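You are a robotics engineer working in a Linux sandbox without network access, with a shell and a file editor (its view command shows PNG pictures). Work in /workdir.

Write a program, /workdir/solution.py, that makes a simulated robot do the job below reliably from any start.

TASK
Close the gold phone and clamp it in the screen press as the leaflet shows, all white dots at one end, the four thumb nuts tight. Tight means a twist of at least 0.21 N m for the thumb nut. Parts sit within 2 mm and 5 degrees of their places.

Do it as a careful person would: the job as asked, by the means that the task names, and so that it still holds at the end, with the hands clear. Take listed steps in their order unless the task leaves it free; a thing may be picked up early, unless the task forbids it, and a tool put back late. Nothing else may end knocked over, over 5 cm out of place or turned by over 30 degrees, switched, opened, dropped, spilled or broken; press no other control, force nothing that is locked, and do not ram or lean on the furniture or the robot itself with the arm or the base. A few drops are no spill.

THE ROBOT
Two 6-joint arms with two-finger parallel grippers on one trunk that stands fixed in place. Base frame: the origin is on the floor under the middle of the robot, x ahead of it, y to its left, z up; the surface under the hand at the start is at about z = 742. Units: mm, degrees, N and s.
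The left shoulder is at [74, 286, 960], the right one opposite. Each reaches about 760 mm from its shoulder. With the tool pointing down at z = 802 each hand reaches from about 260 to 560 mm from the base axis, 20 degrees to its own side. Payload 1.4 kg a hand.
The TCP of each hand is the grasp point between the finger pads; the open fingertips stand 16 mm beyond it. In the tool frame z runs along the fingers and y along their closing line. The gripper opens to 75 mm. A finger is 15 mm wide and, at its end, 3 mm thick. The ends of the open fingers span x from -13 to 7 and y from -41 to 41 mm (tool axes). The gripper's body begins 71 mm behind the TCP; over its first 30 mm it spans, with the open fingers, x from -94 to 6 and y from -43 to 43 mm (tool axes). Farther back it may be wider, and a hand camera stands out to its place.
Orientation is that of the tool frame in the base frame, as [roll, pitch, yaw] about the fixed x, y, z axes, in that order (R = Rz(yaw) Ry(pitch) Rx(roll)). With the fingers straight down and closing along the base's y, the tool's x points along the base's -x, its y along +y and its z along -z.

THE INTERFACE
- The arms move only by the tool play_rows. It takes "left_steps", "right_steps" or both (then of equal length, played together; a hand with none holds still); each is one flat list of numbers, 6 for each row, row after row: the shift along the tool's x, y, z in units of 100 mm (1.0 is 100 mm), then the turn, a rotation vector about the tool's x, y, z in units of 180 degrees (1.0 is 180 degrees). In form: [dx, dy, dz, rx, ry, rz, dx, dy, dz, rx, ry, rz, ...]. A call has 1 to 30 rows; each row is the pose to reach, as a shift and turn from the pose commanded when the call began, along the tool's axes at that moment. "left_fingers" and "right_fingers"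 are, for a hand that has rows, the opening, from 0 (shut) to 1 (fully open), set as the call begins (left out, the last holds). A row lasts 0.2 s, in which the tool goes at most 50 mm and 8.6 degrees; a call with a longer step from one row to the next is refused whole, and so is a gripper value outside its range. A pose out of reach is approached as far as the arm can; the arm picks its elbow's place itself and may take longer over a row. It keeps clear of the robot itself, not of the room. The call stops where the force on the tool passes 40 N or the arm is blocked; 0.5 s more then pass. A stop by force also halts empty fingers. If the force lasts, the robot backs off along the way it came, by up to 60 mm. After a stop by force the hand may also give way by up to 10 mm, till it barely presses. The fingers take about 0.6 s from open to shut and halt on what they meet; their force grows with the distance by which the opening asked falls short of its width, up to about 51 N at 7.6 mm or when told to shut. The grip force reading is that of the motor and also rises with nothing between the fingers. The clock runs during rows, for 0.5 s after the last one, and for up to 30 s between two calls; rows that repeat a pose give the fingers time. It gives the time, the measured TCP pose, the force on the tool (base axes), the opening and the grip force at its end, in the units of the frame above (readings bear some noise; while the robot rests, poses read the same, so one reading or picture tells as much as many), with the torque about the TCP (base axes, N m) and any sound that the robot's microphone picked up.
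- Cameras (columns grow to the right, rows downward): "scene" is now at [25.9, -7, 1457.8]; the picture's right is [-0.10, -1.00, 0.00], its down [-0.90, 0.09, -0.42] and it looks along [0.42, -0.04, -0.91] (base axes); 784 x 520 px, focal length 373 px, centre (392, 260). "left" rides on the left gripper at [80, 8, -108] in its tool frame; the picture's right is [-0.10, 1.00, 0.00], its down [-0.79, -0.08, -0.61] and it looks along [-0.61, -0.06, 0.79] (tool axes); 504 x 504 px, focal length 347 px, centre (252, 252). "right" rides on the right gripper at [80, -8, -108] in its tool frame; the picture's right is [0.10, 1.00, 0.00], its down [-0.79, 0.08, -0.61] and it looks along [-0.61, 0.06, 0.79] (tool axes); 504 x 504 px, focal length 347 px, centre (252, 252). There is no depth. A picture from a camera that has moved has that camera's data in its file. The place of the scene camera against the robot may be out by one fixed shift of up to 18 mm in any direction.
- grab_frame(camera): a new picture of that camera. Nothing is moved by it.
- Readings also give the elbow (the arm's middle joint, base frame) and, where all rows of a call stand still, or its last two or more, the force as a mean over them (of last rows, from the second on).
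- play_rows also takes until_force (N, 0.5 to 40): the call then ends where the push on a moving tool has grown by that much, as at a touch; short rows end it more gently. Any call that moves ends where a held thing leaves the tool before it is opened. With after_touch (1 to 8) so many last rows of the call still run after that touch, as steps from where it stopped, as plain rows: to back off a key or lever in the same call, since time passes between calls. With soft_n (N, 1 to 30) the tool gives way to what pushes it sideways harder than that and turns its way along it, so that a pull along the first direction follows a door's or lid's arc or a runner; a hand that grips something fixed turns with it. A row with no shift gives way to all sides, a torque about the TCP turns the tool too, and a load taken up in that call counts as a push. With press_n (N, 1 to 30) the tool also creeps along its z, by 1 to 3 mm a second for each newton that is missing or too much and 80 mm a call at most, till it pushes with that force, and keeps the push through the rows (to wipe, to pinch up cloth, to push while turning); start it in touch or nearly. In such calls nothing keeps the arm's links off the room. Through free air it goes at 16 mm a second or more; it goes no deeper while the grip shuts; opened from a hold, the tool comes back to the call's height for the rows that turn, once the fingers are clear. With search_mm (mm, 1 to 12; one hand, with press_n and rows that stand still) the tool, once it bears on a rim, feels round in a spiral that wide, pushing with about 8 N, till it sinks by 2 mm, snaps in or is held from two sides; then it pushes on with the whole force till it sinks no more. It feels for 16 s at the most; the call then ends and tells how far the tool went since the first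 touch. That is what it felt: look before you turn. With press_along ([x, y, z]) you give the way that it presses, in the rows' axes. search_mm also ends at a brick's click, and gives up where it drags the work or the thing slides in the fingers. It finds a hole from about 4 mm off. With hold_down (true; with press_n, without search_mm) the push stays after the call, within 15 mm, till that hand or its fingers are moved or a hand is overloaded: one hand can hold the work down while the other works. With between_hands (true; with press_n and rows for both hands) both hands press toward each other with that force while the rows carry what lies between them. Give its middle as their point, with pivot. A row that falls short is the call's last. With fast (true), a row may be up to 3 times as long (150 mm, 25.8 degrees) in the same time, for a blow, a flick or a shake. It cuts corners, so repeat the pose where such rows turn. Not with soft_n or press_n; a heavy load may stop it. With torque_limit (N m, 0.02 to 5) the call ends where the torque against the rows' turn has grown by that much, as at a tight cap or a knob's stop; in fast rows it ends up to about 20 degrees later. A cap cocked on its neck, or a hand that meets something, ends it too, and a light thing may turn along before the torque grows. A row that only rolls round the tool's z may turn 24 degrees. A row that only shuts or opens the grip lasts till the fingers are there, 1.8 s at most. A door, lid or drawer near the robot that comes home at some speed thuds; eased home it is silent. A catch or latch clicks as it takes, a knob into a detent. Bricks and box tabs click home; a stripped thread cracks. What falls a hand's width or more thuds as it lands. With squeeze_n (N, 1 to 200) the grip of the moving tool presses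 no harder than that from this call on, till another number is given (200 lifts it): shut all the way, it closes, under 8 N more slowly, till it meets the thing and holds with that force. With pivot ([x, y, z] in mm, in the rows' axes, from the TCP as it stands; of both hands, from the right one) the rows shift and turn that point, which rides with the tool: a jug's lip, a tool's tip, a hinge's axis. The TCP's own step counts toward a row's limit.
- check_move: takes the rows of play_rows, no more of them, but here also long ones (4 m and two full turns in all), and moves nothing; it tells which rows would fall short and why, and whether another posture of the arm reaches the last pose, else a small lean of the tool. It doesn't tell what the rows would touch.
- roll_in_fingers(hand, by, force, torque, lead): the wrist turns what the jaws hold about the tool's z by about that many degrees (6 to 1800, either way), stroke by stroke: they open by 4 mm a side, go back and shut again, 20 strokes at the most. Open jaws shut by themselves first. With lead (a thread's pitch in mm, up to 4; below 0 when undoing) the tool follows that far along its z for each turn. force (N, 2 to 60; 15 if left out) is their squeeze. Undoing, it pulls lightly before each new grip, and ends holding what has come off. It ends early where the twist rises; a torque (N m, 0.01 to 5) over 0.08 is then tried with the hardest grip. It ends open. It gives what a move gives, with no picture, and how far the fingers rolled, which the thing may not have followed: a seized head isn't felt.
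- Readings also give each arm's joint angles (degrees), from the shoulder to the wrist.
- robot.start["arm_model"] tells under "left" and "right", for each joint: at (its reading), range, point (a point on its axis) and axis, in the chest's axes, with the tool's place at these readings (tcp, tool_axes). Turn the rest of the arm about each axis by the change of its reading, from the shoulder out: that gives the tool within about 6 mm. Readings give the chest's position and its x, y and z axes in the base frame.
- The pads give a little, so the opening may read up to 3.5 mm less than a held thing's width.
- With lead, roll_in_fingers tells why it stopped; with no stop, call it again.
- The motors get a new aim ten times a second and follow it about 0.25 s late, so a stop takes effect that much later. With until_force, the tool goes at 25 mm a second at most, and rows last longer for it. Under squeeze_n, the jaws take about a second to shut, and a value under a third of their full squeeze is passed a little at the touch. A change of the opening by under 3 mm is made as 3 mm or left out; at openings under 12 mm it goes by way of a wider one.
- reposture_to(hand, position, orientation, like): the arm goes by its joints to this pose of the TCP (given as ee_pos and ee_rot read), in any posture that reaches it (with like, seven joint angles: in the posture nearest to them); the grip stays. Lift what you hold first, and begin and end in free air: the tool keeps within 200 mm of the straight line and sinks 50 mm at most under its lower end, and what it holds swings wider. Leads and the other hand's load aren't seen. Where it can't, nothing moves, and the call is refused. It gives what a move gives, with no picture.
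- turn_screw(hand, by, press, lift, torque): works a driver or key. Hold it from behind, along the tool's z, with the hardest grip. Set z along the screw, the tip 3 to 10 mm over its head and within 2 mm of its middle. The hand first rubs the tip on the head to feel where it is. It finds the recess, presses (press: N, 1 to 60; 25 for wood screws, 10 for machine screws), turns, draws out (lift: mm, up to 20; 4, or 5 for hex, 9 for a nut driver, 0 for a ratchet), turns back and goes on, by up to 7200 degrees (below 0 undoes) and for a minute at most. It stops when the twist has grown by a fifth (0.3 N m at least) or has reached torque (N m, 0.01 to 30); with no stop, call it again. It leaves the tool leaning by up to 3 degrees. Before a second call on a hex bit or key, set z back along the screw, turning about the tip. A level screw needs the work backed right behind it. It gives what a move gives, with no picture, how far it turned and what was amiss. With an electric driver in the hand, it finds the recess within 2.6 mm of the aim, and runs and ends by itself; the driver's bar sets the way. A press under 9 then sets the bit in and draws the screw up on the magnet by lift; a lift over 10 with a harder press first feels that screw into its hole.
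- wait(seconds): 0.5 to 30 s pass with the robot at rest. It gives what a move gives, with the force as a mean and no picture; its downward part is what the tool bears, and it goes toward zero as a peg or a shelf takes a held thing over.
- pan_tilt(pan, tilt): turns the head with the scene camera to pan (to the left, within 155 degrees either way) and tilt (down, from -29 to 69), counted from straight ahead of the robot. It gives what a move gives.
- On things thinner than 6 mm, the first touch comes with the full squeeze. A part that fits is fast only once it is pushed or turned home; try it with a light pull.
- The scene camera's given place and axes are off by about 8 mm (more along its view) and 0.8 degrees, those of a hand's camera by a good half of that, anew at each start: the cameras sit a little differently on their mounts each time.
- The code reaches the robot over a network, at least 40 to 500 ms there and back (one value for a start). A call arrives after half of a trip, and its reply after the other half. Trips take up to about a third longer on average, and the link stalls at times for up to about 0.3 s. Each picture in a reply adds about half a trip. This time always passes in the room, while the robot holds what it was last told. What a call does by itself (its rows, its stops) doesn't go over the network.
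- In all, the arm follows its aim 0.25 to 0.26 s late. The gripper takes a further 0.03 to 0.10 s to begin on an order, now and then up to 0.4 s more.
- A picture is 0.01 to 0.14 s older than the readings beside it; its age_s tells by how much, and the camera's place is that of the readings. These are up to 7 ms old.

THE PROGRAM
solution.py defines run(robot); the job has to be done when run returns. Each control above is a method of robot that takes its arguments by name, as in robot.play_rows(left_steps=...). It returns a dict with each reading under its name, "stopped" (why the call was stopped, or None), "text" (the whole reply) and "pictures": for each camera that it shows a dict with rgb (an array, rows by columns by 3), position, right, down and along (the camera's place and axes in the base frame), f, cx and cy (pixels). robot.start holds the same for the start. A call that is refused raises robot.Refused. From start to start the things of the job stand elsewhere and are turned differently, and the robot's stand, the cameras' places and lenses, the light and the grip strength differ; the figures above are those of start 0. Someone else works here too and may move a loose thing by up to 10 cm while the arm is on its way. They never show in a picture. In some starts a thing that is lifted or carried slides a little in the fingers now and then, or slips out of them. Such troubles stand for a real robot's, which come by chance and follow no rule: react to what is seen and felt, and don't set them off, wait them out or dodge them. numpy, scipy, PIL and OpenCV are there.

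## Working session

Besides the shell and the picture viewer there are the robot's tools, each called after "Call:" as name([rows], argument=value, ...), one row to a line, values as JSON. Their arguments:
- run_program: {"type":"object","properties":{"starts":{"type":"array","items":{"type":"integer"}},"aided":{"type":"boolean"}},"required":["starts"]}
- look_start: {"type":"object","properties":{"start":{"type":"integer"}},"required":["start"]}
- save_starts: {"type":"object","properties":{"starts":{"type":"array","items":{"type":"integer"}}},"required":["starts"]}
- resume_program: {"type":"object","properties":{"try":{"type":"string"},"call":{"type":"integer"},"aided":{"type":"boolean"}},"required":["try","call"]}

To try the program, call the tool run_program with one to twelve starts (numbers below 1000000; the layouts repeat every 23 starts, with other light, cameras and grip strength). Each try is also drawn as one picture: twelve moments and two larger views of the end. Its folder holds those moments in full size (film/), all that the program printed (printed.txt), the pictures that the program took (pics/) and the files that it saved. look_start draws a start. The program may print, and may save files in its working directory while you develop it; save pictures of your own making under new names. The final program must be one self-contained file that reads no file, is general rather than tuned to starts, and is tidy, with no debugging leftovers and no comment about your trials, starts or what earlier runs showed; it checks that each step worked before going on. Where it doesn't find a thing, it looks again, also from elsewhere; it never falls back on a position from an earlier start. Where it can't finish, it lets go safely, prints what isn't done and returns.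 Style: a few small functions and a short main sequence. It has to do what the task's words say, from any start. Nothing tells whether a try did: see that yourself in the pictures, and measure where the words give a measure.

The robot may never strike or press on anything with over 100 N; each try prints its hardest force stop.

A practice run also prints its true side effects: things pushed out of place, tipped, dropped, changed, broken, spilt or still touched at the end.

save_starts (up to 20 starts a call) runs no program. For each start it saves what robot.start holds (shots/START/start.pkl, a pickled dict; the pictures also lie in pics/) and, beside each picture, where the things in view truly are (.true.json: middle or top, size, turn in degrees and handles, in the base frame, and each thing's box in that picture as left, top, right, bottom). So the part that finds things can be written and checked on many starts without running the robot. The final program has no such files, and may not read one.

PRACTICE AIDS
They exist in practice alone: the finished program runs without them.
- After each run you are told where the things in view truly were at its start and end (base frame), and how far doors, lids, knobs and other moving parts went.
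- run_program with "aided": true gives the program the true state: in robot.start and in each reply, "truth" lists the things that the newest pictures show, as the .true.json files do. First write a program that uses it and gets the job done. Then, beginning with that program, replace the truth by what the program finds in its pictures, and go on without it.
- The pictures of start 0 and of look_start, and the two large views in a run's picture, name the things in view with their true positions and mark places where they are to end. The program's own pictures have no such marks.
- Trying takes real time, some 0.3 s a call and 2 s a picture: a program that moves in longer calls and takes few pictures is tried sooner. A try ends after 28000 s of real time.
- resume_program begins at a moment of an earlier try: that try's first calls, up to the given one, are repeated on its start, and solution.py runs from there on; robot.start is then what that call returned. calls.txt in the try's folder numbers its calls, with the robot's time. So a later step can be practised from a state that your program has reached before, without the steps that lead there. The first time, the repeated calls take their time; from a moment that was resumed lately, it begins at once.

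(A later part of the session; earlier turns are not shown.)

View /workdir/pics/a.png

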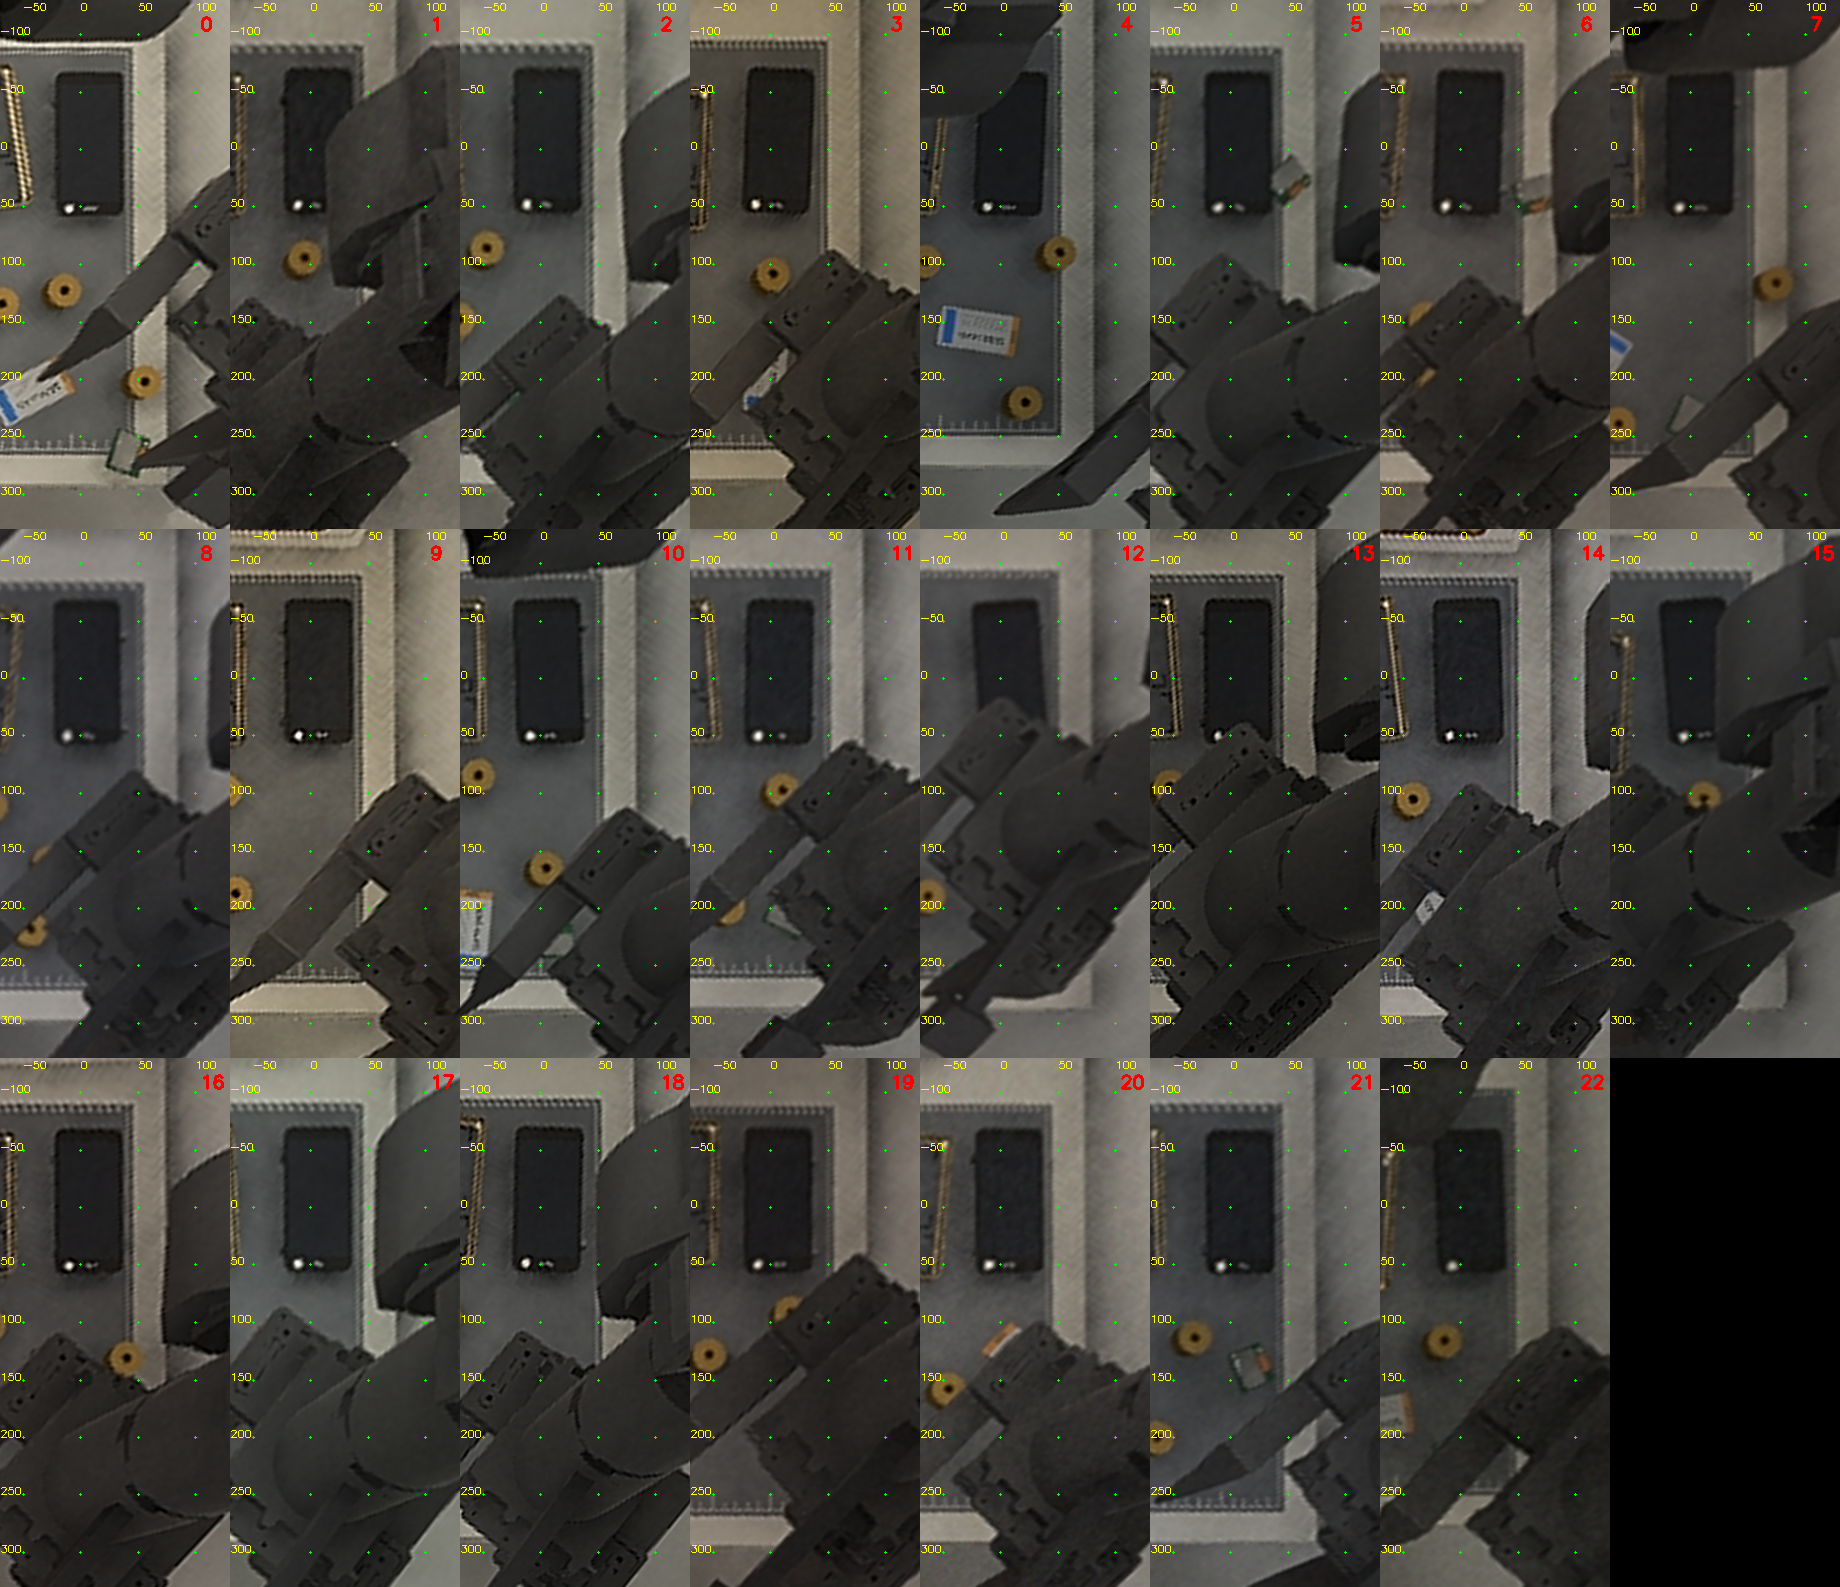

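```bash
cd /workdir; ls -la . src runs; cat src/kin.py src/shapes.py src/track.py
```

```text
.:
total 92
drwxr-xr-x  7 agent agent 4096 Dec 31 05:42 .
drwxr-xr-x 22 root  root  4096 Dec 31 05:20 ..
-rw-r--r--  1 agent agent 1282 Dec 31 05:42 G.json
-rw-r--r--  1 agent agent 3768 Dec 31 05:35 ba.py
-rw-r--r--  1 agent agent 7616 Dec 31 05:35 ba0.pkl
-rw-r--r--  1 agent agent 1526 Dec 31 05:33 dev.py
-rw-r--r--  1 agent agent 4841 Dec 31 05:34 geo.py
-rw-r--r--  1 agent agent  756 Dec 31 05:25 mont.py
drwxr-xr-x  2 agent agent 4096 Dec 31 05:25 pics
drwxr-xr-x 11 agent agent 4096 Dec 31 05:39 runs
drwxr-xr-x 25 agent agent 4096 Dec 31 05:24 shots
-rw-r--r--  1 agent agent 6411 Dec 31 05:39 solution.py
drwxr-xr-x  2 agent agent 4096 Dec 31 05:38 src
drwxr-xr-x  3 agent agent 4096 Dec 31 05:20 start0
-rw-r--r--  1 agent agent  938 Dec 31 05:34 t1.py
-rw-r--r--  1 agent agent  877 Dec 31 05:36 t2.py
-rw-r--r--  1 agent agent 1457 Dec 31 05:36 t3.py
-rw-r--r--  1 agent agent  830 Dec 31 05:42 t4.py
-rw-r--r--  1 agent agent  635 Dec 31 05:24 tab.py

runs:
total 44
drwxr-xr-x 11 agent agent 4096 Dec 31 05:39 .
drwxr-xr-x  7 agent agent 4096 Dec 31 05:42 ..
drwxr-xr-x  3 agent agent 4096 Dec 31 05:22 002_start1
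drwxr-xr-x  4 agent agent 4096 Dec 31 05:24 004_start0
drwxr-xr-x  4 agent agent 4096 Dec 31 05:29 005_start0
drwxr-xr-x  4 agent agent 4096 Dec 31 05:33 006_start0
drwxr-xr-x  4 agent agent 4096 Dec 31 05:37 007_start0
drwxr-xr-x  4 agent agent 4096 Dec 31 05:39 008_start3
drwxr-xr-x  4 agent agent 4096 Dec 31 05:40 009_start0
drwxr-xr-x  4 agent agent 4096 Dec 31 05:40 009_start3
drwxr-xr-x  4 agent agent 4096 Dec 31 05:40 009_start5

src:
total 48
drwxr-xr-x 2 agent agent  4096 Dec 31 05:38 .
drwxr-xr-x 7 agent agent  4096 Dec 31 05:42 ..
-rw-r--r-- 1 agent agent  2644 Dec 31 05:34 kin.py
-rw-r--r-- 1 agent agent  1472 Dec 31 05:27 p1.py
-rw-r--r-- 1 agent agent   735 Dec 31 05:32 p2.py
-rw-r--r-- 1 agent agent  1004 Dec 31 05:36 p3.py
-rw-r--r-- 1 agent agent   805 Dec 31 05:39 p4.py
-rw-r--r-- 1 agent agent  2962 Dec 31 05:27 probe_lib.py
-rw-r--r-- 1 agent agent  2576 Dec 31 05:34 shapes.py
-rw-r--r-- 1 agent agent 10389 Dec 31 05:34 track.py
import numpy as np
import cv2
from scipy.ndimage import gaussian_filter1d, maximum_filter1d
from scipy.spatial import ConvexHull
from scipy.spatial.transform import Rotation as Rot

SHOULDER = {"left": np.array([60.0, 300.0, 960.0]), "right": np.array([60.0, -300.0, 960.0])}
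UPPER, FORE, WRIST, ELBOW_ZERO = 264.0, 252.24, 74.0, 13.76
TOOL = np.array([44.0, 0.0, 166.3])
Q_MIN = np.array([-140.0, -88.0, 13.76, -88.0, -88.0, -118.0])
Q_MAX = np.array([140.0, 118.0, 175.0, 88.0, 88.0, 118.0])
UP = np.array([0.0, 0.0, 1.0])
norm = np.linalg.norm


def rot(axis, degrees):
    c, s = np.cos(np.radians(degrees)), np.sin(np.radians(degrees))
    i, j = (axis + 1) % 3, (axis + 2) % 3
    R = np.eye(3)
    R[i, i], R[i, j], R[j, i], R[j, j] = c, -s, s, c
    return R


def frame(R=np.eye(3), p=(0, 0, 0)):
    T = np.eye(4)
    T[:3, :3], T[:3, 3] = R, p
    return T


def inv(T):
    return frame(T[:3, :3].T, -T[:3, :3].T @ T[:3, 3])


def apply(T, points):
    return np.asarray(points, float) @ T[:3, :3].T + T[:3, 3]


def rotvec(R):
    return np.degrees(cv2.Rodrigues(np.ascontiguousarray(R))[0].ravel())


def from_rotvec(v):
    return cv2.Rodrigues(np.radians(np.asarray(v, float)))[0]


def wrap(degrees, period=360.0):
    return (degrees + period / 2) % period - period / 2


def links(side, q):
    """Frames of the six joints and of the tool."""
    turn = frame(rot(2, q[0]), SHOULDER[side])
    upper = turn @ frame(rot(1, q[1]), (20, 0, 0))
    fore = upper @ frame(rot(1, q[2] - ELBOW_ZERO), (0, 0, UPPER))
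    wrist = fore @ frame(rot(1, q[3] + ELBOW_ZERO), (0, 0, FORE))
    swing = wrist @ frame(rot(0, q[4]), (0, 0, WRIST))
    roll = swing @ frame(rot(2, q[5]))
    return [turn, upper, fore, wrist, swing, roll, roll @ frame(p=TOOL)]


def fk(side, q):
    return links(side, q)[-1]


def ik(side, T):
    """Joint angles for a tool pose, or None where the arm is too short."""
    R = T[:3, :3]
    w = T[:3, 3] - R @ TOOL - SHOULDER[side]
    turn = np.degrees(np.arctan2(w[1], w[0]))
    M = rot(2, -turn) @ R
    pitch = np.arctan2(M[0, 2], M[2, 2]) % (2 * np.pi)
    out, up = np.hypot(w[0], w[1]) - 20 - WRIST * np.sin(pitch), w[2] - WRIST * np.cos(pitch)
    c = (out * out + up * up - UPPER ** 2 - FORE ** 2) / (2 * UPPER * FORE)
    if abs(c) > 1:
        return None
    bend = np.arccos(c)
    upper = np.arctan2(out, up) - np.arctan2(FORE * np.sin(bend), UPPER + FORE * c)
    upper, bend, pitch, swing, roll = np.degrees(
        [upper, bend, pitch, -np.arcsin(M[1, 2]), np.arctan2(M[1, 0], M[1, 1])])
    return np.array([turn, upper, bend + ELBOW_ZERO, pitch - upper - bend - ELBOW_ZERO, swing, roll])


# ---------------------------------------------------------------- shapes

class Solid:
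    """A convex body of one colour; its upright faces are darker by `shade`."""

    def __init__(self, corners, colour, shade=0.65, trust=1.0):
        self.corners, self.trust = np.array(corners, float), trust
        hull = ConvexHull(self.corners)
        self.planes, face = np.unique(hull.equations.round(6) + 0.0, axis=0, return_inverse=True)
        face = face.ravel()
        self.colours = np.outer(shade + (1 - shade) * np.abs(self.planes[:, 2]), colour)
        self.edges = [(*self.corners[np.delete(hull.simplices[i], k)], self.planes[face[i], :3], self.planes[face[j], :3])
                      for i, near in enumerate(hull.neighbors) for k, j in enumerate(near) if face[i] < face[j]]


class Shape:
    """Solids with sample points along their edges."""

    def __init__(self, solids, spacing=2.5):
        self.solids, rows = solids, []
        for solid in solids:
            for a, b, one, other in solid.edges:
                length = norm(b - a)
                flat = np.ptp(solid.corners[:, 2]) < 0.25
                if length < 0.3 or not solid.trust or (flat and max(one[2], other[2]) < 0.9):
                    continue
                count = max(1, round(length / spacing))
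                weight = solid.trust * min(1, length / spacing)
                rows += [[*(a + (b - a) * (k + 0.5) / count), *((b - a) / length), *one, *other, weight]
                         for k in range(count)]
        self.samples = np.array(rows).reshape(-1, 13)


def prism(outline, low, high, colour, **look):
    return Solid([(x, y, z) for x, y in outline for z in (low, high)], colour, **look)


def box(x0, x1, y0, y1):
    return np.array([(x0, y0), (x1, y0), (x1, y1), (x0, y1)], float)


def disc(x, y, radius, sides=12):
    a = np.arange(sides) * 2 * np.pi / sides
    return np.stack([x + radius * np.cos(a), y + radius * np.sin(a)], 1)


def rounded(length, width, radius):
    a = np.radians([90 * corner + 30 * k for corner in range(4) for k in range(4)])
    middle = np.repeat([(1, 1), (-1, 1), (-1, -1), (1, -1)], 4, 0) * (np.array([length, width]) / 2 - radius)
    return middle + radius * np.stack([np.cos(a), np.sin(a)], 1)


def corner_guides(x, y, half_x, half_y, leg, thick, low, high, colour):
    legs = [box(half_x, half_x + thick, half_y - leg, half_y + thick), box(half_x - leg, half_x, half_y, half_y + thick)]
    return [prism(one * (sx, sy) + (x, y), low, high, colour, shade=0.9) for sx in (1, -1) for sy in (1, -1) for one in legs]


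# ---------------------------------------------------------------- matching shapes to a picture

CHANNELS = np.array([[0.3, 0.5, 0.2], [1.0, -1.0, 0.0], [0.5, 0.5, -1.0]], np.float32)


class Thing:
    def __init__(self, kind, shape, pose):
        self.kind, self.shape, self.pose = kind, shape, pose
        self.match = self.seen = 0.0


class View:
    """A picture, in brightness and two colour differences, and the pose of its camera."""

    def __init__(self, picture, pose):
        self.rgb, self.pose = picture["rgb"].astype(np.float32), pose
        self.f, self.centre = picture["f"], np.array([picture["cx"], picture["cy"]]) - 0.5
        self.size = np.array(self.rgb.shape[1::-1])
        self.balance(np.ones(3))

    def balance(self, gain):
        image = (self.rgb * np.float32(gain)) @ CHANNELS.T
        self.levels = {step: cv2.GaussianBlur(image, (0, 0), blur) for step, blur in ((1, 0.6), (2, 1.6), (4, 3.4))}

    def project(self, points):
        local = apply(inv(self.pose), points)
        return local[..., :2] / np.maximum(local[..., 2:], 1e-3) * self.f + self.centre, local[..., 2]

    def inside(self, pixels, border=0):
        return ((pixels > border) & (pixels < self.size - 1 - border)).all(-1)

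    def sample(self, pixels, image):
        pixels = np.clip(pixels, -1e4, 1e4).astype(np.float32)
        return cv2.remap(image, pixels[..., 0], pixels[..., 1], cv2.INTER_LINEAR, borderMode=cv2.BORDER_REPLICATE)

    def cast(self, things, pixels):
        """Colour, depth and index of the thing that each pixel should show."""
        flat = pixels.reshape(-1, 2)
        u, v = flat[:, 0].copy(), flat[:, 1].copy()
        rays = np.c_[(flat - self.centre) / self.f, np.ones(len(flat))]
        colour, depth, owner = np.full((len(flat), 3), 150.0), np.full(len(flat), np.inf), np.full(len(flat), -1)
        for index, thing in enumerate(things):
            eye = inv(thing.pose) @ self.pose
            back = inv(eye)
            for solid in thing.shape.solids:
                corners = apply(back, solid.corners)
                if corners[:, 2].max() < 1:
                    continue
                at = corners[:, :2] / np.maximum(corners[:, 2:], 1e-3) * self.f + self.centre
                low, high = (at.min(0), at.max(0)) if corners[:, 2].min() > 1 else ((-1e9, -1e9), (1e9, 1e9))
                near = np.flatnonzero((u >= low[0]) & (u <= high[0]) & (v >= low[1]) & (v <= high[1]))
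                if not len(near):
                    continue
                slope = rays[near] @ (solid.planes[:, :3] @ eye[:3, :3]).T + 1e-12
                reach = -(solid.planes @ eye[:, 3]) / slope
                entry = np.where(slope < 0, reach, -np.inf)
                first = entry.max(1)
                hit = (first < np.where(slope > 0, reach, np.inf).min(1)) & (first > 0) & (first < depth[near])
                near = near[hit]
                colour[near], depth[near], owner[near] = solid.colours[entry[hit].argmax(1)], first[hit], index
        shape = pixels.shape[:-1]
        return colour.reshape(*shape, 3), depth.reshape(shape), owner.reshape(shape)


class Edges:
    """The edge points that a view should show, and how well the picture matches across each."""

    def __init__(self, view, things, wanted, step, reach):
        self.step, self.offsets = step, np.arange(-2 * reach, 2 * reach + 1) * step / 2
        self.gather(view, things, wanted)
        if len(self.owner):
            self.expect(view, things, wanted)
        if len(self.owner):
            self.compare(view, reach)

    def keep(self, mask):
        for name in ("points", "owner", "weight", "pixels", "depth", "normal", "pull"):
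            setattr(self, name, getattr(self, name)[mask])

    def gather(self, view, things, wanted):
        rows = []
        for thing in wanted:
            s = thing.shape.samples
            sight = apply(inv(thing.pose), view.pose[:3, 3]) - s[:, :3]
            one, other = (sight * s[:, 6:9]).sum(1) > 0, (sight * s[:, 9:12]).sum(1) > 0
            s = s[(one != other) | (one & ((s[:, 6:9] * s[:, 9:12]).sum(1) < 0.5))][::self.step]
            rows.append(np.c_[apply(thing.pose, s[:, :3]), s[:, 3:6] @ thing.pose[:3, :3].T, s[:, 12],
                              np.full(len(s), things.index(thing))])
        rows = np.vstack(rows)
        self.points, self.weight, self.owner = rows[:, :3], rows[:, 6], rows[:, 7].astype(int)
        self.pixels, self.depth = view.project(self.points)
        along = view.project(self.points + 0.1 * rows[:, 3:6])[0] - self.pixels
        self.weight = self.weight * np.minimum(1, norm(along, axis=1) * 10 * np.abs(self.depth) / view.f)
        self.normal = along[:, ::-1] * (1, -1) / (norm(along, axis=1)[:, None] + 1e-9)
        outward = ((self.pixels - view.centre) * self.normal).sum(1)
        self.pull = np.c_[self.normal * view.f, -outward] / np.maximum(self.depth, 1)[:, None] @ view.pose[:3, :3].T
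        self.keep(view.inside(self.pixels, 3 * self.step) & (self.depth > 20))
        self.keep(view.cast(things, self.pixels)[1] > self.depth - 0.3)

    def expect(self, view, things, wanted):
        across = np.arange(-9.5, 10) * self.step / 2
        colour, _, owner = view.cast(things, self.pixels[:, None] + across[:, None] * self.normal[:, None])
        slope = np.diff(colour @ CHANNELS.T, axis=1)
        masks = [index for index, thing in enumerate(things) if thing.kind == "robot" and thing not in wanted]
        good = (norm(slope[:, 9], axis=1) > 12) & ~np.isin(owner, masks).any(1)
        self.keep(good)
        self.weight = self.weight * np.minimum(1, norm(slope[good, 9], axis=1) / 70) ** 2
        self.pattern = gaussian_filter1d(slope[good], 2.2, axis=1, mode="constant")[:, 3:-3]

    def compare(self, view, reach):
        across = np.arange(-2 * reach - 6.5, 2 * reach + 7) * self.step / 2
        line = self.pixels[:, None] + across[:, None] * self.normal[:, None]
        along = (self.normal[:, ::-1] * (1, -1))[:, None] * self.step
        slope = np.diff(sum(view.sample(line + k * along, view.levels[self.step]) for k in (-1.3, 0, 1.3)) / 3, axis=1)
        window = np.exp(-0.5 * (np.arange(-6, 7) / 4.0) ** 2)
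        slide = np.lib.stride_tricks.sliding_window_view
        cross = np.einsum("nsck,nkc->ns", slide(slope, 13, axis=1), self.pattern * window[:, None])
        own = ((self.pattern ** 2).sum(2) @ window)[:, None]
        self.score = cross / np.sqrt(own * (slide((slope ** 2).sum(2), 13, axis=1) @ window + 0.06 * own + 4))

    def rough(self, jacobian, sigma):
        """The change, within a few sigma, that lays the most edges on good matches."""
        rng = np.random.default_rng(0)
        pick = rng.permutation(len(self.owner))[:350]
        mean, spread = np.zeros(len(sigma)), np.eye(len(sigma))
        for width in (9, 7, 5, 3, 1):
            table = np.pad(maximum_filter1d(np.clip(self.score[pick], 0, 1) ** 3, width, axis=1), ((0, 0), (1, 1)))
            tries = rng.multivariate_normal(mean, spread, 1500)
            tries[0] = mean
            cell = ((tries * sigma) @ jacobian[pick].T - self.offsets[0]) * 2 / self.step + 1.5
            gain = table[np.arange(len(pick)), np.clip(cell, 0, table.shape[1] - 1).astype(int)] @ self.weight[pick]
            best = tries[np.argsort(0.004 * (tries ** 2).sum(1) - gain / self.weight[pick].sum())[:40]]
            mean, spread = best[:3].mean(0), np.cov(best.T) + 1e-5 * np.eye(len(sigma))
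        return best[0] * sigma

    def nearest(self, expected, width):
        """Offset and quality of the best match near the expected offset of each edge."""
        s, rows = self.score, np.arange(len(self.score))
        peak = (s[:, 1:-1] >= s[:, :-2]) & (s[:, 1:-1] > s[:, 2:])
        value = np.clip(s[:, 1:-1], 0, 1) ** 2 * peak / (1 + ((self.offsets[1:-1] - expected[:, None]) / width) ** 2)
        k = value.argmax(1) + 1
        a, b, c = s[rows, k - 1], s[rows, k], s[rows, k + 1]
        shift = np.clip(0.5 * (a - c) / np.minimum(a - 2 * b + c, -1e-9), -0.5, 0.5)
        return self.offsets[k] + shift * self.step / 2, np.clip((b - 0.4) / 0.35, 0, 1) * peak[rows, k - 1]


def nudged(pose, change, pivot):
    R = from_rotvec(change[3:])
    return frame(R, pivot + change[:3] - R @ pivot) @ pose


def align(view, things, wanted, groups, schedule):
    """Moves each group (members, pivot, six sigmas) as one body till the edges of `wanted` fit the picture."""
    total = np.zeros(6 * len(groups))
    sigma = np.concatenate([np.array(group[2], float) for group in groups])
    pivots = [np.array(group[1], float) for group in groups]
    for thing in wanted:
        thing.match = thing.seen = 0.0
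    for step, reach, rough in schedule:
        edges = Edges(view, things, wanted, step, reach)
        if len(edges.owner) < 6:
            return None
        blocks = []
        for (members, _, _), pivot in zip(groups, pivots):
            sign = np.array([(thing in members) - (view in members) for thing in things])[edges.owner, None]
            blocks.append(sign * np.c_[edges.pull, np.radians(np.cross(edges.points - pivot, edges.pull))])
        J, change = np.hstack(blocks), np.zeros(len(sigma))
        if rough:
            change[:6] = edges.rough(blocks[0], sigma[:6])
        for width in np.array([2.0, 1.4, 1.0, 0.7, 0.7]) * step:
            offset, quality = edges.nearest(J @ change, 1.5 * width)
            weight = edges.weight * quality / (1 + ((offset - J @ change) / width) ** 2) ** 2 / step ** 2
            info = J.T @ (J * weight[:, None]) + np.diag(sigma ** -2)
            change = np.linalg.solve(info, J.T @ (weight * offset) - total / sigma ** 2)
        total += change
        for (members, _, _), pivot, part in zip(groups, pivots, change.reshape(-1, 6)):
            for member in members:
                member.pose = nudged(member.pose, part, pivot)
            pivot += part[:3]
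    good = quality * (np.abs(offset - J @ change) < 1.2 * step)
    for thing in wanted:
        mine = edges.weight * (edges.owner == things.index(thing))
        thing.seen, thing.match = mine.sum(), mine @ good / (mine.sum() + 1e-9)
    view.last = edges, offset - J @ change, quality  #DEV
    return np.linalg.inv(info)


WIDE = ((4, 16, True), (2, 6, True), (1, 4, False), (1, 3, False))
NEAR = ((2, 9, True), (1, 4, False), (1, 3, False))
FINE = ((1, 5, False), (1, 3, False))
```

```bash
cd /workdir; cat src/probe_lib.py dev.py geo.py G.json mont.py tab.py
```

```text
import pickle
np.set_printoptions(precision=2,suppress=True,linewidth=200)
LOG=[]
def tool(p,yaw,lean=0,side=0):
    return frame(rot(2,yaw)@rot(1,180-lean)@rot(0,side),p)
class Arm:
    def __init__(s,robot,side):
        s.robot,s.side=robot,side; s.read(robot.start); s.cmd=s.T.copy()
    def read(s,r):
        s.r=r; s.T=frame(Rot.from_euler('xyz',r[s.side+'_ee_rot'],degrees=True).as_matrix(),r[s.side+'_ee_pos']); s.q=ik(s.side,s.T)
        s.F=np.array(r[s.side+'_wrist_force']); s.M=np.array(r[s.side+'_torque']); s.w=r[s.side+'_gripper_width']
    def play(s,poses,fingers=None,**kw):
        for k in range(0,len(poses),30):
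            rows=[]
            for P in poses[k:k+30]:
                D=inv(s.cmd)@P; rows+=[*(D[:3,3]/100),*(rotvec(D[:3,:3])/180)]
            a={s.side+'_steps':[float(x) for x in rows]}
            if fingers is not None: a[s.side+'_fingers']=fingers/75
            r=s.robot.play_rows(**a,**kw); s.read(r); s.cmd=poses[k:k+30][-1].copy()
            if 'now the measured' in r['text']: s.cmd=s.T.copy()
            LOG.append(dict(side=s.side,cmd=s.cmd.copy(),T=s.T.copy(),r={k:v for k,v in r.items() if k!='pictures'},kw=kw))
            if r['stopped']: print('STOP',r['stopped']); break
        return r
    def goq(s,q,**kw):
        q0=ik(s.side,s.cmd)
        if q0 is None: q0=s.q
        q=np.array(q,float)
        for n in range(2,200):
            P=[s.cmd]+[fk(s.side,q0+(q-q0)*k/n) for k in range(1,n+1)]
            D=[inv(a)@b for a,b in zip(P,P[1:])]
            if max(norm(d[:3,3]) for d in D)<40 and max(norm(rotvec(d[:3,:3])) for d in D)<8: break
        return s.play(P[1:]+[P[-1]],**kw)
    def line(s,T,step=20,hold=1,**kw):
        D=inv(s.cmd)@T; v=rotvec(D[:3,:3]); n=int(max(norm(D[:3,3])/step,norm(v)/6))+1
        return s.play([s.cmd@frame(from_rotvec(v*k/n),D[:3,3]*k/n) for k in range(1,n+1)]+[T]*hold,**kw)
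    def pic(s,cam=None,tag=''):
        r=s.robot.grab_frame(camera=cam or s.side); p=r['pictures'][cam or s.side]
        LOG.append(dict(side=s.side,cmd=s.cmd.copy(),T=s.T.copy(),pic=p,w=s.w,tag=tag,truth=r.get('truth'),F=s.F,M=s.M)); return p
def save():
    pickle.dump(LOG,open('log.pkl','wb'))
PARK={'left':[35,-16,118,78,0,0],'right':[48,-16,118,78,0,0]}
def things(r):
    d={}
    for t in r['truth']: d.setdefault(t['name'].split()[-1] if 'tablet' not in t['name'] else 'x',[]).append(t)
    return d
def safe(side,q,wall,back,zmin=805):
    if q is None or (q<Q_MIN+3).any() or (q>Q_MAX-3).any() or q[2]<28: return False
    L=links(side,q)
    P=[(apply(L[6],[x,y,z]),r) for x,y,z,r in [(0,42,14,3),(0,-42,14,3),(-40,80,-60,15),(-40,-80,-60,15),(-90,50,-80,10),(-90,-50,-80,10),(90,0,-115,35)]]
    P+=[(L[3][:3,3],55),(apply(L[3],[-55,0,74]),45),(L[4][:3,3],45)]
    for p,r in P:
        u,v=(p[0]+p[1])/2**.5,(p[1]-p[0])/2**.5
        if v-r<wall+20 or p[2]-r<zmin or (u-back)*.82-(p[2]-742)*.57+r>-15 or (p[0]-r<160 and p[2]-r<920): return False
    return True
import json,cv2,numpy as np,pickle
def load(f):
    d=json.load(open(f[:-4]+'.json')); d={k:np.array(v) if isinstance(v,list) else v for k,v in d.items()}
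    d['rgb']=cv2.imread(f)[:,:,::-1].copy(); return d
def proj(p,X):
    D=X-p['position']; z=D@p['along']
    return np.stack([p['cx']+p['f']*(D@p['right'])/z,p['cy']+p['f']*(D@p['down'])/z],-1)
def rect45(p,z=742,u=(50,900),v=(-700,300),s=1):
    U,V=np.meshgrid(np.arange(u[1],u[0],-s),np.arange(v[1],v[0],-s),indexing='ij')
    X=np.stack([(U-V)/2**.5,(U+V)/2**.5,0*U+z],-1)
    m=proj(p,X).astype(np.float32)
    return cv2.remap(p['rgb'],m[...,0]-.5,m[...,1]-.5,cv2.INTER_CUBIC)
exec(open('/workdir/src/kin.py').read())
np.set_printoptions(precision=2,suppress=True,linewidth=200)
from mont import mont
def pics(run):
    return [e for e in pickle.load(open(f'/workdir/runs/{run}/log.pkl','rb')) if 'pic' in e]
def ortho(p,o,a,b,ra,rb,s,grid=20):
    B,A=np.meshgrid(np.arange(rb[0],rb[1],1/s),np.arange(ra[0],ra[1],1/s),indexing='ij')
    m=proj(p,o+A[...,None]*a+B[...,None]*b).astype(np.float32)
    im=cv2.remap(p['rgb'],m[...,0]-.5,m[...,1]-.5,cv2.INTER_CUBIC)[:,:,::-1].copy()
    if grid:
      for x in range(int(np.ceil(ra[0]/grid))*grid,int(ra[1]),grid):
        cv2.putText(im,str(x),(int((x-ra[0])*s),10),0,.35,(0,255,255))
        for y in range(int(np.ceil(rb[0]/grid))*grid,int(rb[1]),grid):
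            cv2.putText(im,str(y),(0,int((y-rb[0])*s)),0,.35,(0,255,255)); cv2.drawMarker(im,(int((x-ra[0])*s),int((y-rb[0])*s)),(0,255,0),0,3)
    return im
from dev import *
exec(open('/workdir/src/shapes.py').read()); exec(open('/workdir/src/track.py').read())
DARK,WHITE,STEEL=(35,35,35),(225,225,220),(170,170,170)
def base(g):
    return [prism(rounded(180,122,g['r']),0,g['h'],(165,55,50)),prism(disc(g['dx'],0,g['dr']),g['h'],g['h']+.2,WHITE),
      *corner_guides(0,0,g['gx'],g['gy'],g['leg'],g['t'],g['h'],g['gh'],DARK),
      *[prism(disc(sx*g['sx'],sy*g['sy'],g['sr']),a,b,c,shade=.8,trust=t) for sx in(1,-1) for sy in (1,-1) for a,b,c,t in((g['h'],36,(140,90,85),0),(36,g['sh'],STEEL,.6))]]
def pad(g): return [prism(rounded(g['l'],g['w'],g['r']),0,g['h'],(235,95,45),shade=.75)]
def plate(g):
    return [prism(box(-84,84,-56,56),0,g['h'],(190,190,195),shade=.55),prism(disc(0,0,g['kr']),g['h'],g['kh'],(50,50,50)),
      *[prism(disc(sx*g['sx'],sy*g['sy'],g['sr']),g['h'],g['h']+.1,(50,50,50)) for sx in(1,-1) for sy in (1,-1)]]
def mat(g): return [prism(box(-g['l'],g['l'],-g['w'],g['w']),-2,0,(105,105,105),shade=.8)]
def table(g): return [prism(box(-205,440,-310,295),-30,-2,(215,212,200),trust=0)]
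def phone(g):
    o,i=rounded(g['l'],g['w'],g['r']),rounded(g['l']-2*g['t'],g['w']-2*g['t'],g['r']-g['t'])
    return [prism(i,0,g['f'],(85,85,87),trust=0),*[prism([o[k-1],o[k],i[k],i[k-1]],g['z0'],g['h'],(175,150,100),shade=.8) for k in range(16)],
      prism(disc(g['dx'],g['dy'],g['dr']),g['f'],g['f']+.2,WHITE),
      *corner_guides(g['bx'],g['by'],g['bl'],g['bw'],g['leg'],g['rt'],g['f'],g['rh'],(25,25,25)),
      *corner_guides(g['ax'],g['ay'],g['al'],g['aw'],g['leg2'],g['rt'],g['f'],g['rh'],(25,25,25))]
def screen(g):
    return [prism(rounded(g['l'],g['w'],g['r']),0,g['h'],(42,42,42),shade=.9),prism(disc(g['dx'],g['dy'],g['dr']),g['h'],g['h']+.1,WHITE),
      prism(box(g['ex']-g['et'],g['ex']+g['et'],-g['ew'],g['ew']),g['h'],g['h']+.1,(120,120,120))]
def battery(g):
    h=g['h']
    return [prism(box(-g['l'],g['l'],-g['w'],g['w']),0,h,(175,175,178)),prism(box(g['b0'],g['b1'],-g['bw'],g['bw']),h,h+.1,(60,120,205)),prism(box(-g['l'],g['o'],-g['w'],g['w']),h,h+.1,(205,135,55))]
def board(g):
    h=g['h']
    return [prism(box(-g['l'],g['l'],-g['w'],g['w']),0,h,(35,85,50)),prism(box(g['c0'],g['c1'],-g['cw'],g['cw']),h,g['ch'],(140,140,138)),prism(box(g['o0'],g['o1'],g['ow0'],g['ow1']),h,g['oh'],(200,110,45))]
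def nut(g): return [prism(disc(0,0,g['r']),g['z0'],g['h'],(170,130,55),shade=.6),prism(disc(0,0,g['hr']),g['h'],g['h']+.1,(30,22,10))]
def fingers(g,w):
    tip=[(g['x0'],0,16),(g['x0'],g['t0'],16),(g['x1'],0,g['z1']),(g['x1'],g['t0'],g['z1'])]
    knee=[(g['x2'],0,g['z2']),(g['x2'],g['t2'],g['z2']),(g['x3'],g['y3'],-11),(g['x3'],7,-11)]
    root=[(g['x4'],3,-61),(g['x4'],g['t4'],-61),(g['x4'],g['t4'],g['z4']),(-70,g['y5'],-45),(-70,24,-45),(-70,3,-61)]
    return [Solid((np.array(c)+(0,w/2,0))*(1,s,1),(45,45,45),shade=1) for c in (tip+knee,knee+root) for s in (1,-1)]
def body(g): return [prism(box(-94,9,-90,90),-100,-55,(45,45,45),trust=0)]
G=dict(base=dict(r=8,h=16,dx=-81,dr=6,gx=62.7,gy=29.7,leg=13,t=3,gh=26,sx=74,sy=46,sr=4,sh=55),pad=dict(l=124,w=58,r=7,h=5),
 plate=dict(h=6,kr=12,kh=28,sx=74,sy=46,sr=5),mat=dict(l=180,w=280),table={},body={},
 phone=dict(l=124,w=58,r=7,t=2.5,f=1.5,z0=0,h=7,dx=-54,dy=21,dr=3,bx=-41,by=-5,bl=15.5,bw=18.5,leg=7,leg2=9,rt=1.2,rh=3,ax=19,ay=0,al=34.5,aw=17.5),
 screen=dict(l=124,w=58,r=7,h=3,dx=-55,dy=18,dr=3,ex=-55,et=1,ew=6),battery=dict(l=34,w=17,h=4,b0=21,b1=31,bw=15.5,o=-29),
 board=dict(l=15,w=18,h=1.6,c0=-12,c1=6,cw=15,ch=4,o0=8,o1=14,ow0=-7,ow1=7,oh=3.5),nut=dict(r=14,z0=5,h=15,hr=4),
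 fingers=dict(x0=7,t0=2,x1=-5,z1=16,x2=6.5,z2=-11,t2=7.3,x3=-25,y3=.8,x4=6.5,t4=24,z4=-52,y5=3))
import os
if os.path.exists('/workdir/G.json'):
    for k,v in json.load(open('/workdir/G.json')).items(): G[k].update(v)
SP=dict(mat=10,base=3,plate=3,board=1.5,nut=1.5,battery=2)
def shape(k): return Shape(globals()[k](G[k]),SP.get(k,2.5))
def cam(p): 
    M=np.stack([p['right'],p['down'],p['along']],1); U,_,V=np.linalg.svd(M); return frame(U@V,p['position'])
def draw(view,things,scale=2,crop=None):
    im=cv2.resize(view.rgb[:,:,::-1].astype(np.uint8),None,fx=scale,fy=scale,interpolation=cv2.INTER_CUBIC)
    E=Edges(view,things,[t for t in things if t.kind!='robot' or getattr(t,'show',0)],1,3)
    if len(E.owner):
      off,q=E.nearest(np.zeros(len(E.owner)),1)
      for p,o,qq in zip((E.pixels+.5)*scale,off,q):
        cv2.circle(im,(int(p[0]),int(p[1])),0 if scale<3 else 1,(0,255,0) if abs(o)<1.2 and qq>.5 else (255,0,255),-1)
    if crop: im=im[int(crop[2]*scale):int(crop[3]*scale),int(crop[0]*scale):int(crop[1]*scale)].copy()
    return im
def world(truth):
    W=[]
    for t in truth:
        k=t['name'].split()[-1]
        if 'tablet' in t['name'] or k not in G: continue
        W.append(Thing(k,shape(k),frame(rot(2,t['yaw']),[*t['centre'][:2],t['foot_top_z'][0]])))
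    return W
{"base": {"r": 7.397, "h": 15.067, "dx": -79.293, "dr": 7.442, "gx": 63.277, "gy": 30.042, "leg": 16.246, "t": 3.249, "gh": 22.983, "sx": 72.445, "sy": 45.142, "sr": 4.037, "sh": 55}, "pad": {"l": 123.674, "w": 57.476, "r": 6.389, "h": 5}, "plate": {"h": 5.059, "kr": 13.635, "kh": 28, "sx": 72.186, "sy": 45.084, "sr": 4.852}, "mat": {"l": 180, "w": 280}, "table": {}, "body": {}, "phone": {"l": 123.606, "w": 57.086, "r": 6.15, "t": 1.122, "f": 1.204, "z0": 0, "h": 7, "dx": -52.1, "dy": 21.915, "dr": 3.049, "bx": -39.13, "by": -3.236, "bl": 15.586, "bw": 18.542, "leg": 7.033, "leg2": 10.028, "rt": 1.636, "rh": 1.851, "ax": 20.156, "ay": -0.19, "al": 34.603, "aw": 17.525}, "screen": {"l": 123.992, "w": 58, "r": 7, "h": 3, "dx": -55.963, "dy": 17.8, "dr": 3.345, "ex": -56.108, "et": 0.953, "ew": 4.48}, "battery": {"l": 33.323, "w": 16.903, "h": 4, "b0": 20.793, "b1": 29.387, "bw": 14.906, "o": -28.566}, "board": {"l": 14.329, "w": 17.602, "h": 2.268, "c0": -12.93, "c1": 5.223, "cw": 16.35, "ch": 4, "o0": 8.255, "o1": 13.793, "ow0": -7.362, "ow1": 6.853, "oh": 2.598}, "nut": {"r": 14.092, "z0": 5.049, "h": 15, "hr": 4.03}, "fingers": {"x0": 7, "t0": 2, "x1": -5, "z1": 16, "x2": 6.5, "z2": -11, "t2": 7.3, "x3": -25, "y3": 0.8, "x4": 6.5, "t4": 24, "z4": -52, "y5": 3}}import sys,cv2,numpy as np
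def mont(ims,cols,scale=1):
    h=max(i.shape[0] for i in ims); w=max(i.shape[1] for i in ims)
    rows=(len(ims)+cols-1)//cols
    M=np.zeros((rows*h,cols*w,3),np.uint8)
    for k,i in enumerate(ims): M[k//cols*h:k//cols*h+i.shape[0],k%cols*w:k%cols*w+i.shape[1]]=i
    return cv2.resize(M,None,fx=scale,fy=scale,interpolation=cv2.INTER_CUBIC if scale>1 else cv2.INTER_AREA)
if __name__=='__main__':
    out,cols,scale,rot=sys.argv[1],int(sys.argv[2]),float(sys.argv[3]),int(sys.argv[4])
    ims=[cv2.imread(f) for f in sys.argv[5:]]
    if rot: ims=[i[::-1,::-1].copy() for i in ims]
    for i,f in zip(ims,sys.argv[5:]): cv2.putText(i,f.split('/')[-1][:-4],(3,12),0,.4,(0,255,255),1)
    cv2.imwrite(out,mont(ims,cols,scale))
import json,glob,pickle,sys
for s in range(23):
    T={}
    for c in ['scene','left','right']:
        try: d=json.load(open(f'shots/{s}/pics/000_{c}.true.json'))
        except: continue
        for t in d['things']:
            T[(t['name'],tuple(t['centre']))]=t
    st=pickle.load(open(f'shots/{s}/start.pkl','rb'))
    print('==',s,st['left_ee_pos'],st['right_ee_pos'],st['head pan, tilt'])
    out=[]
    for k in sorted(T):
        t=T[k]
        if 'tablet' in t['name']: continue
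        c=t['centre']
        out.append(f"{t['name']}({c[0]:.0f},{c[1]:.0f},{t['foot_top_z'][0]:.0f};{t['yaw']:.0f})")
    print(' '.join(out))
```

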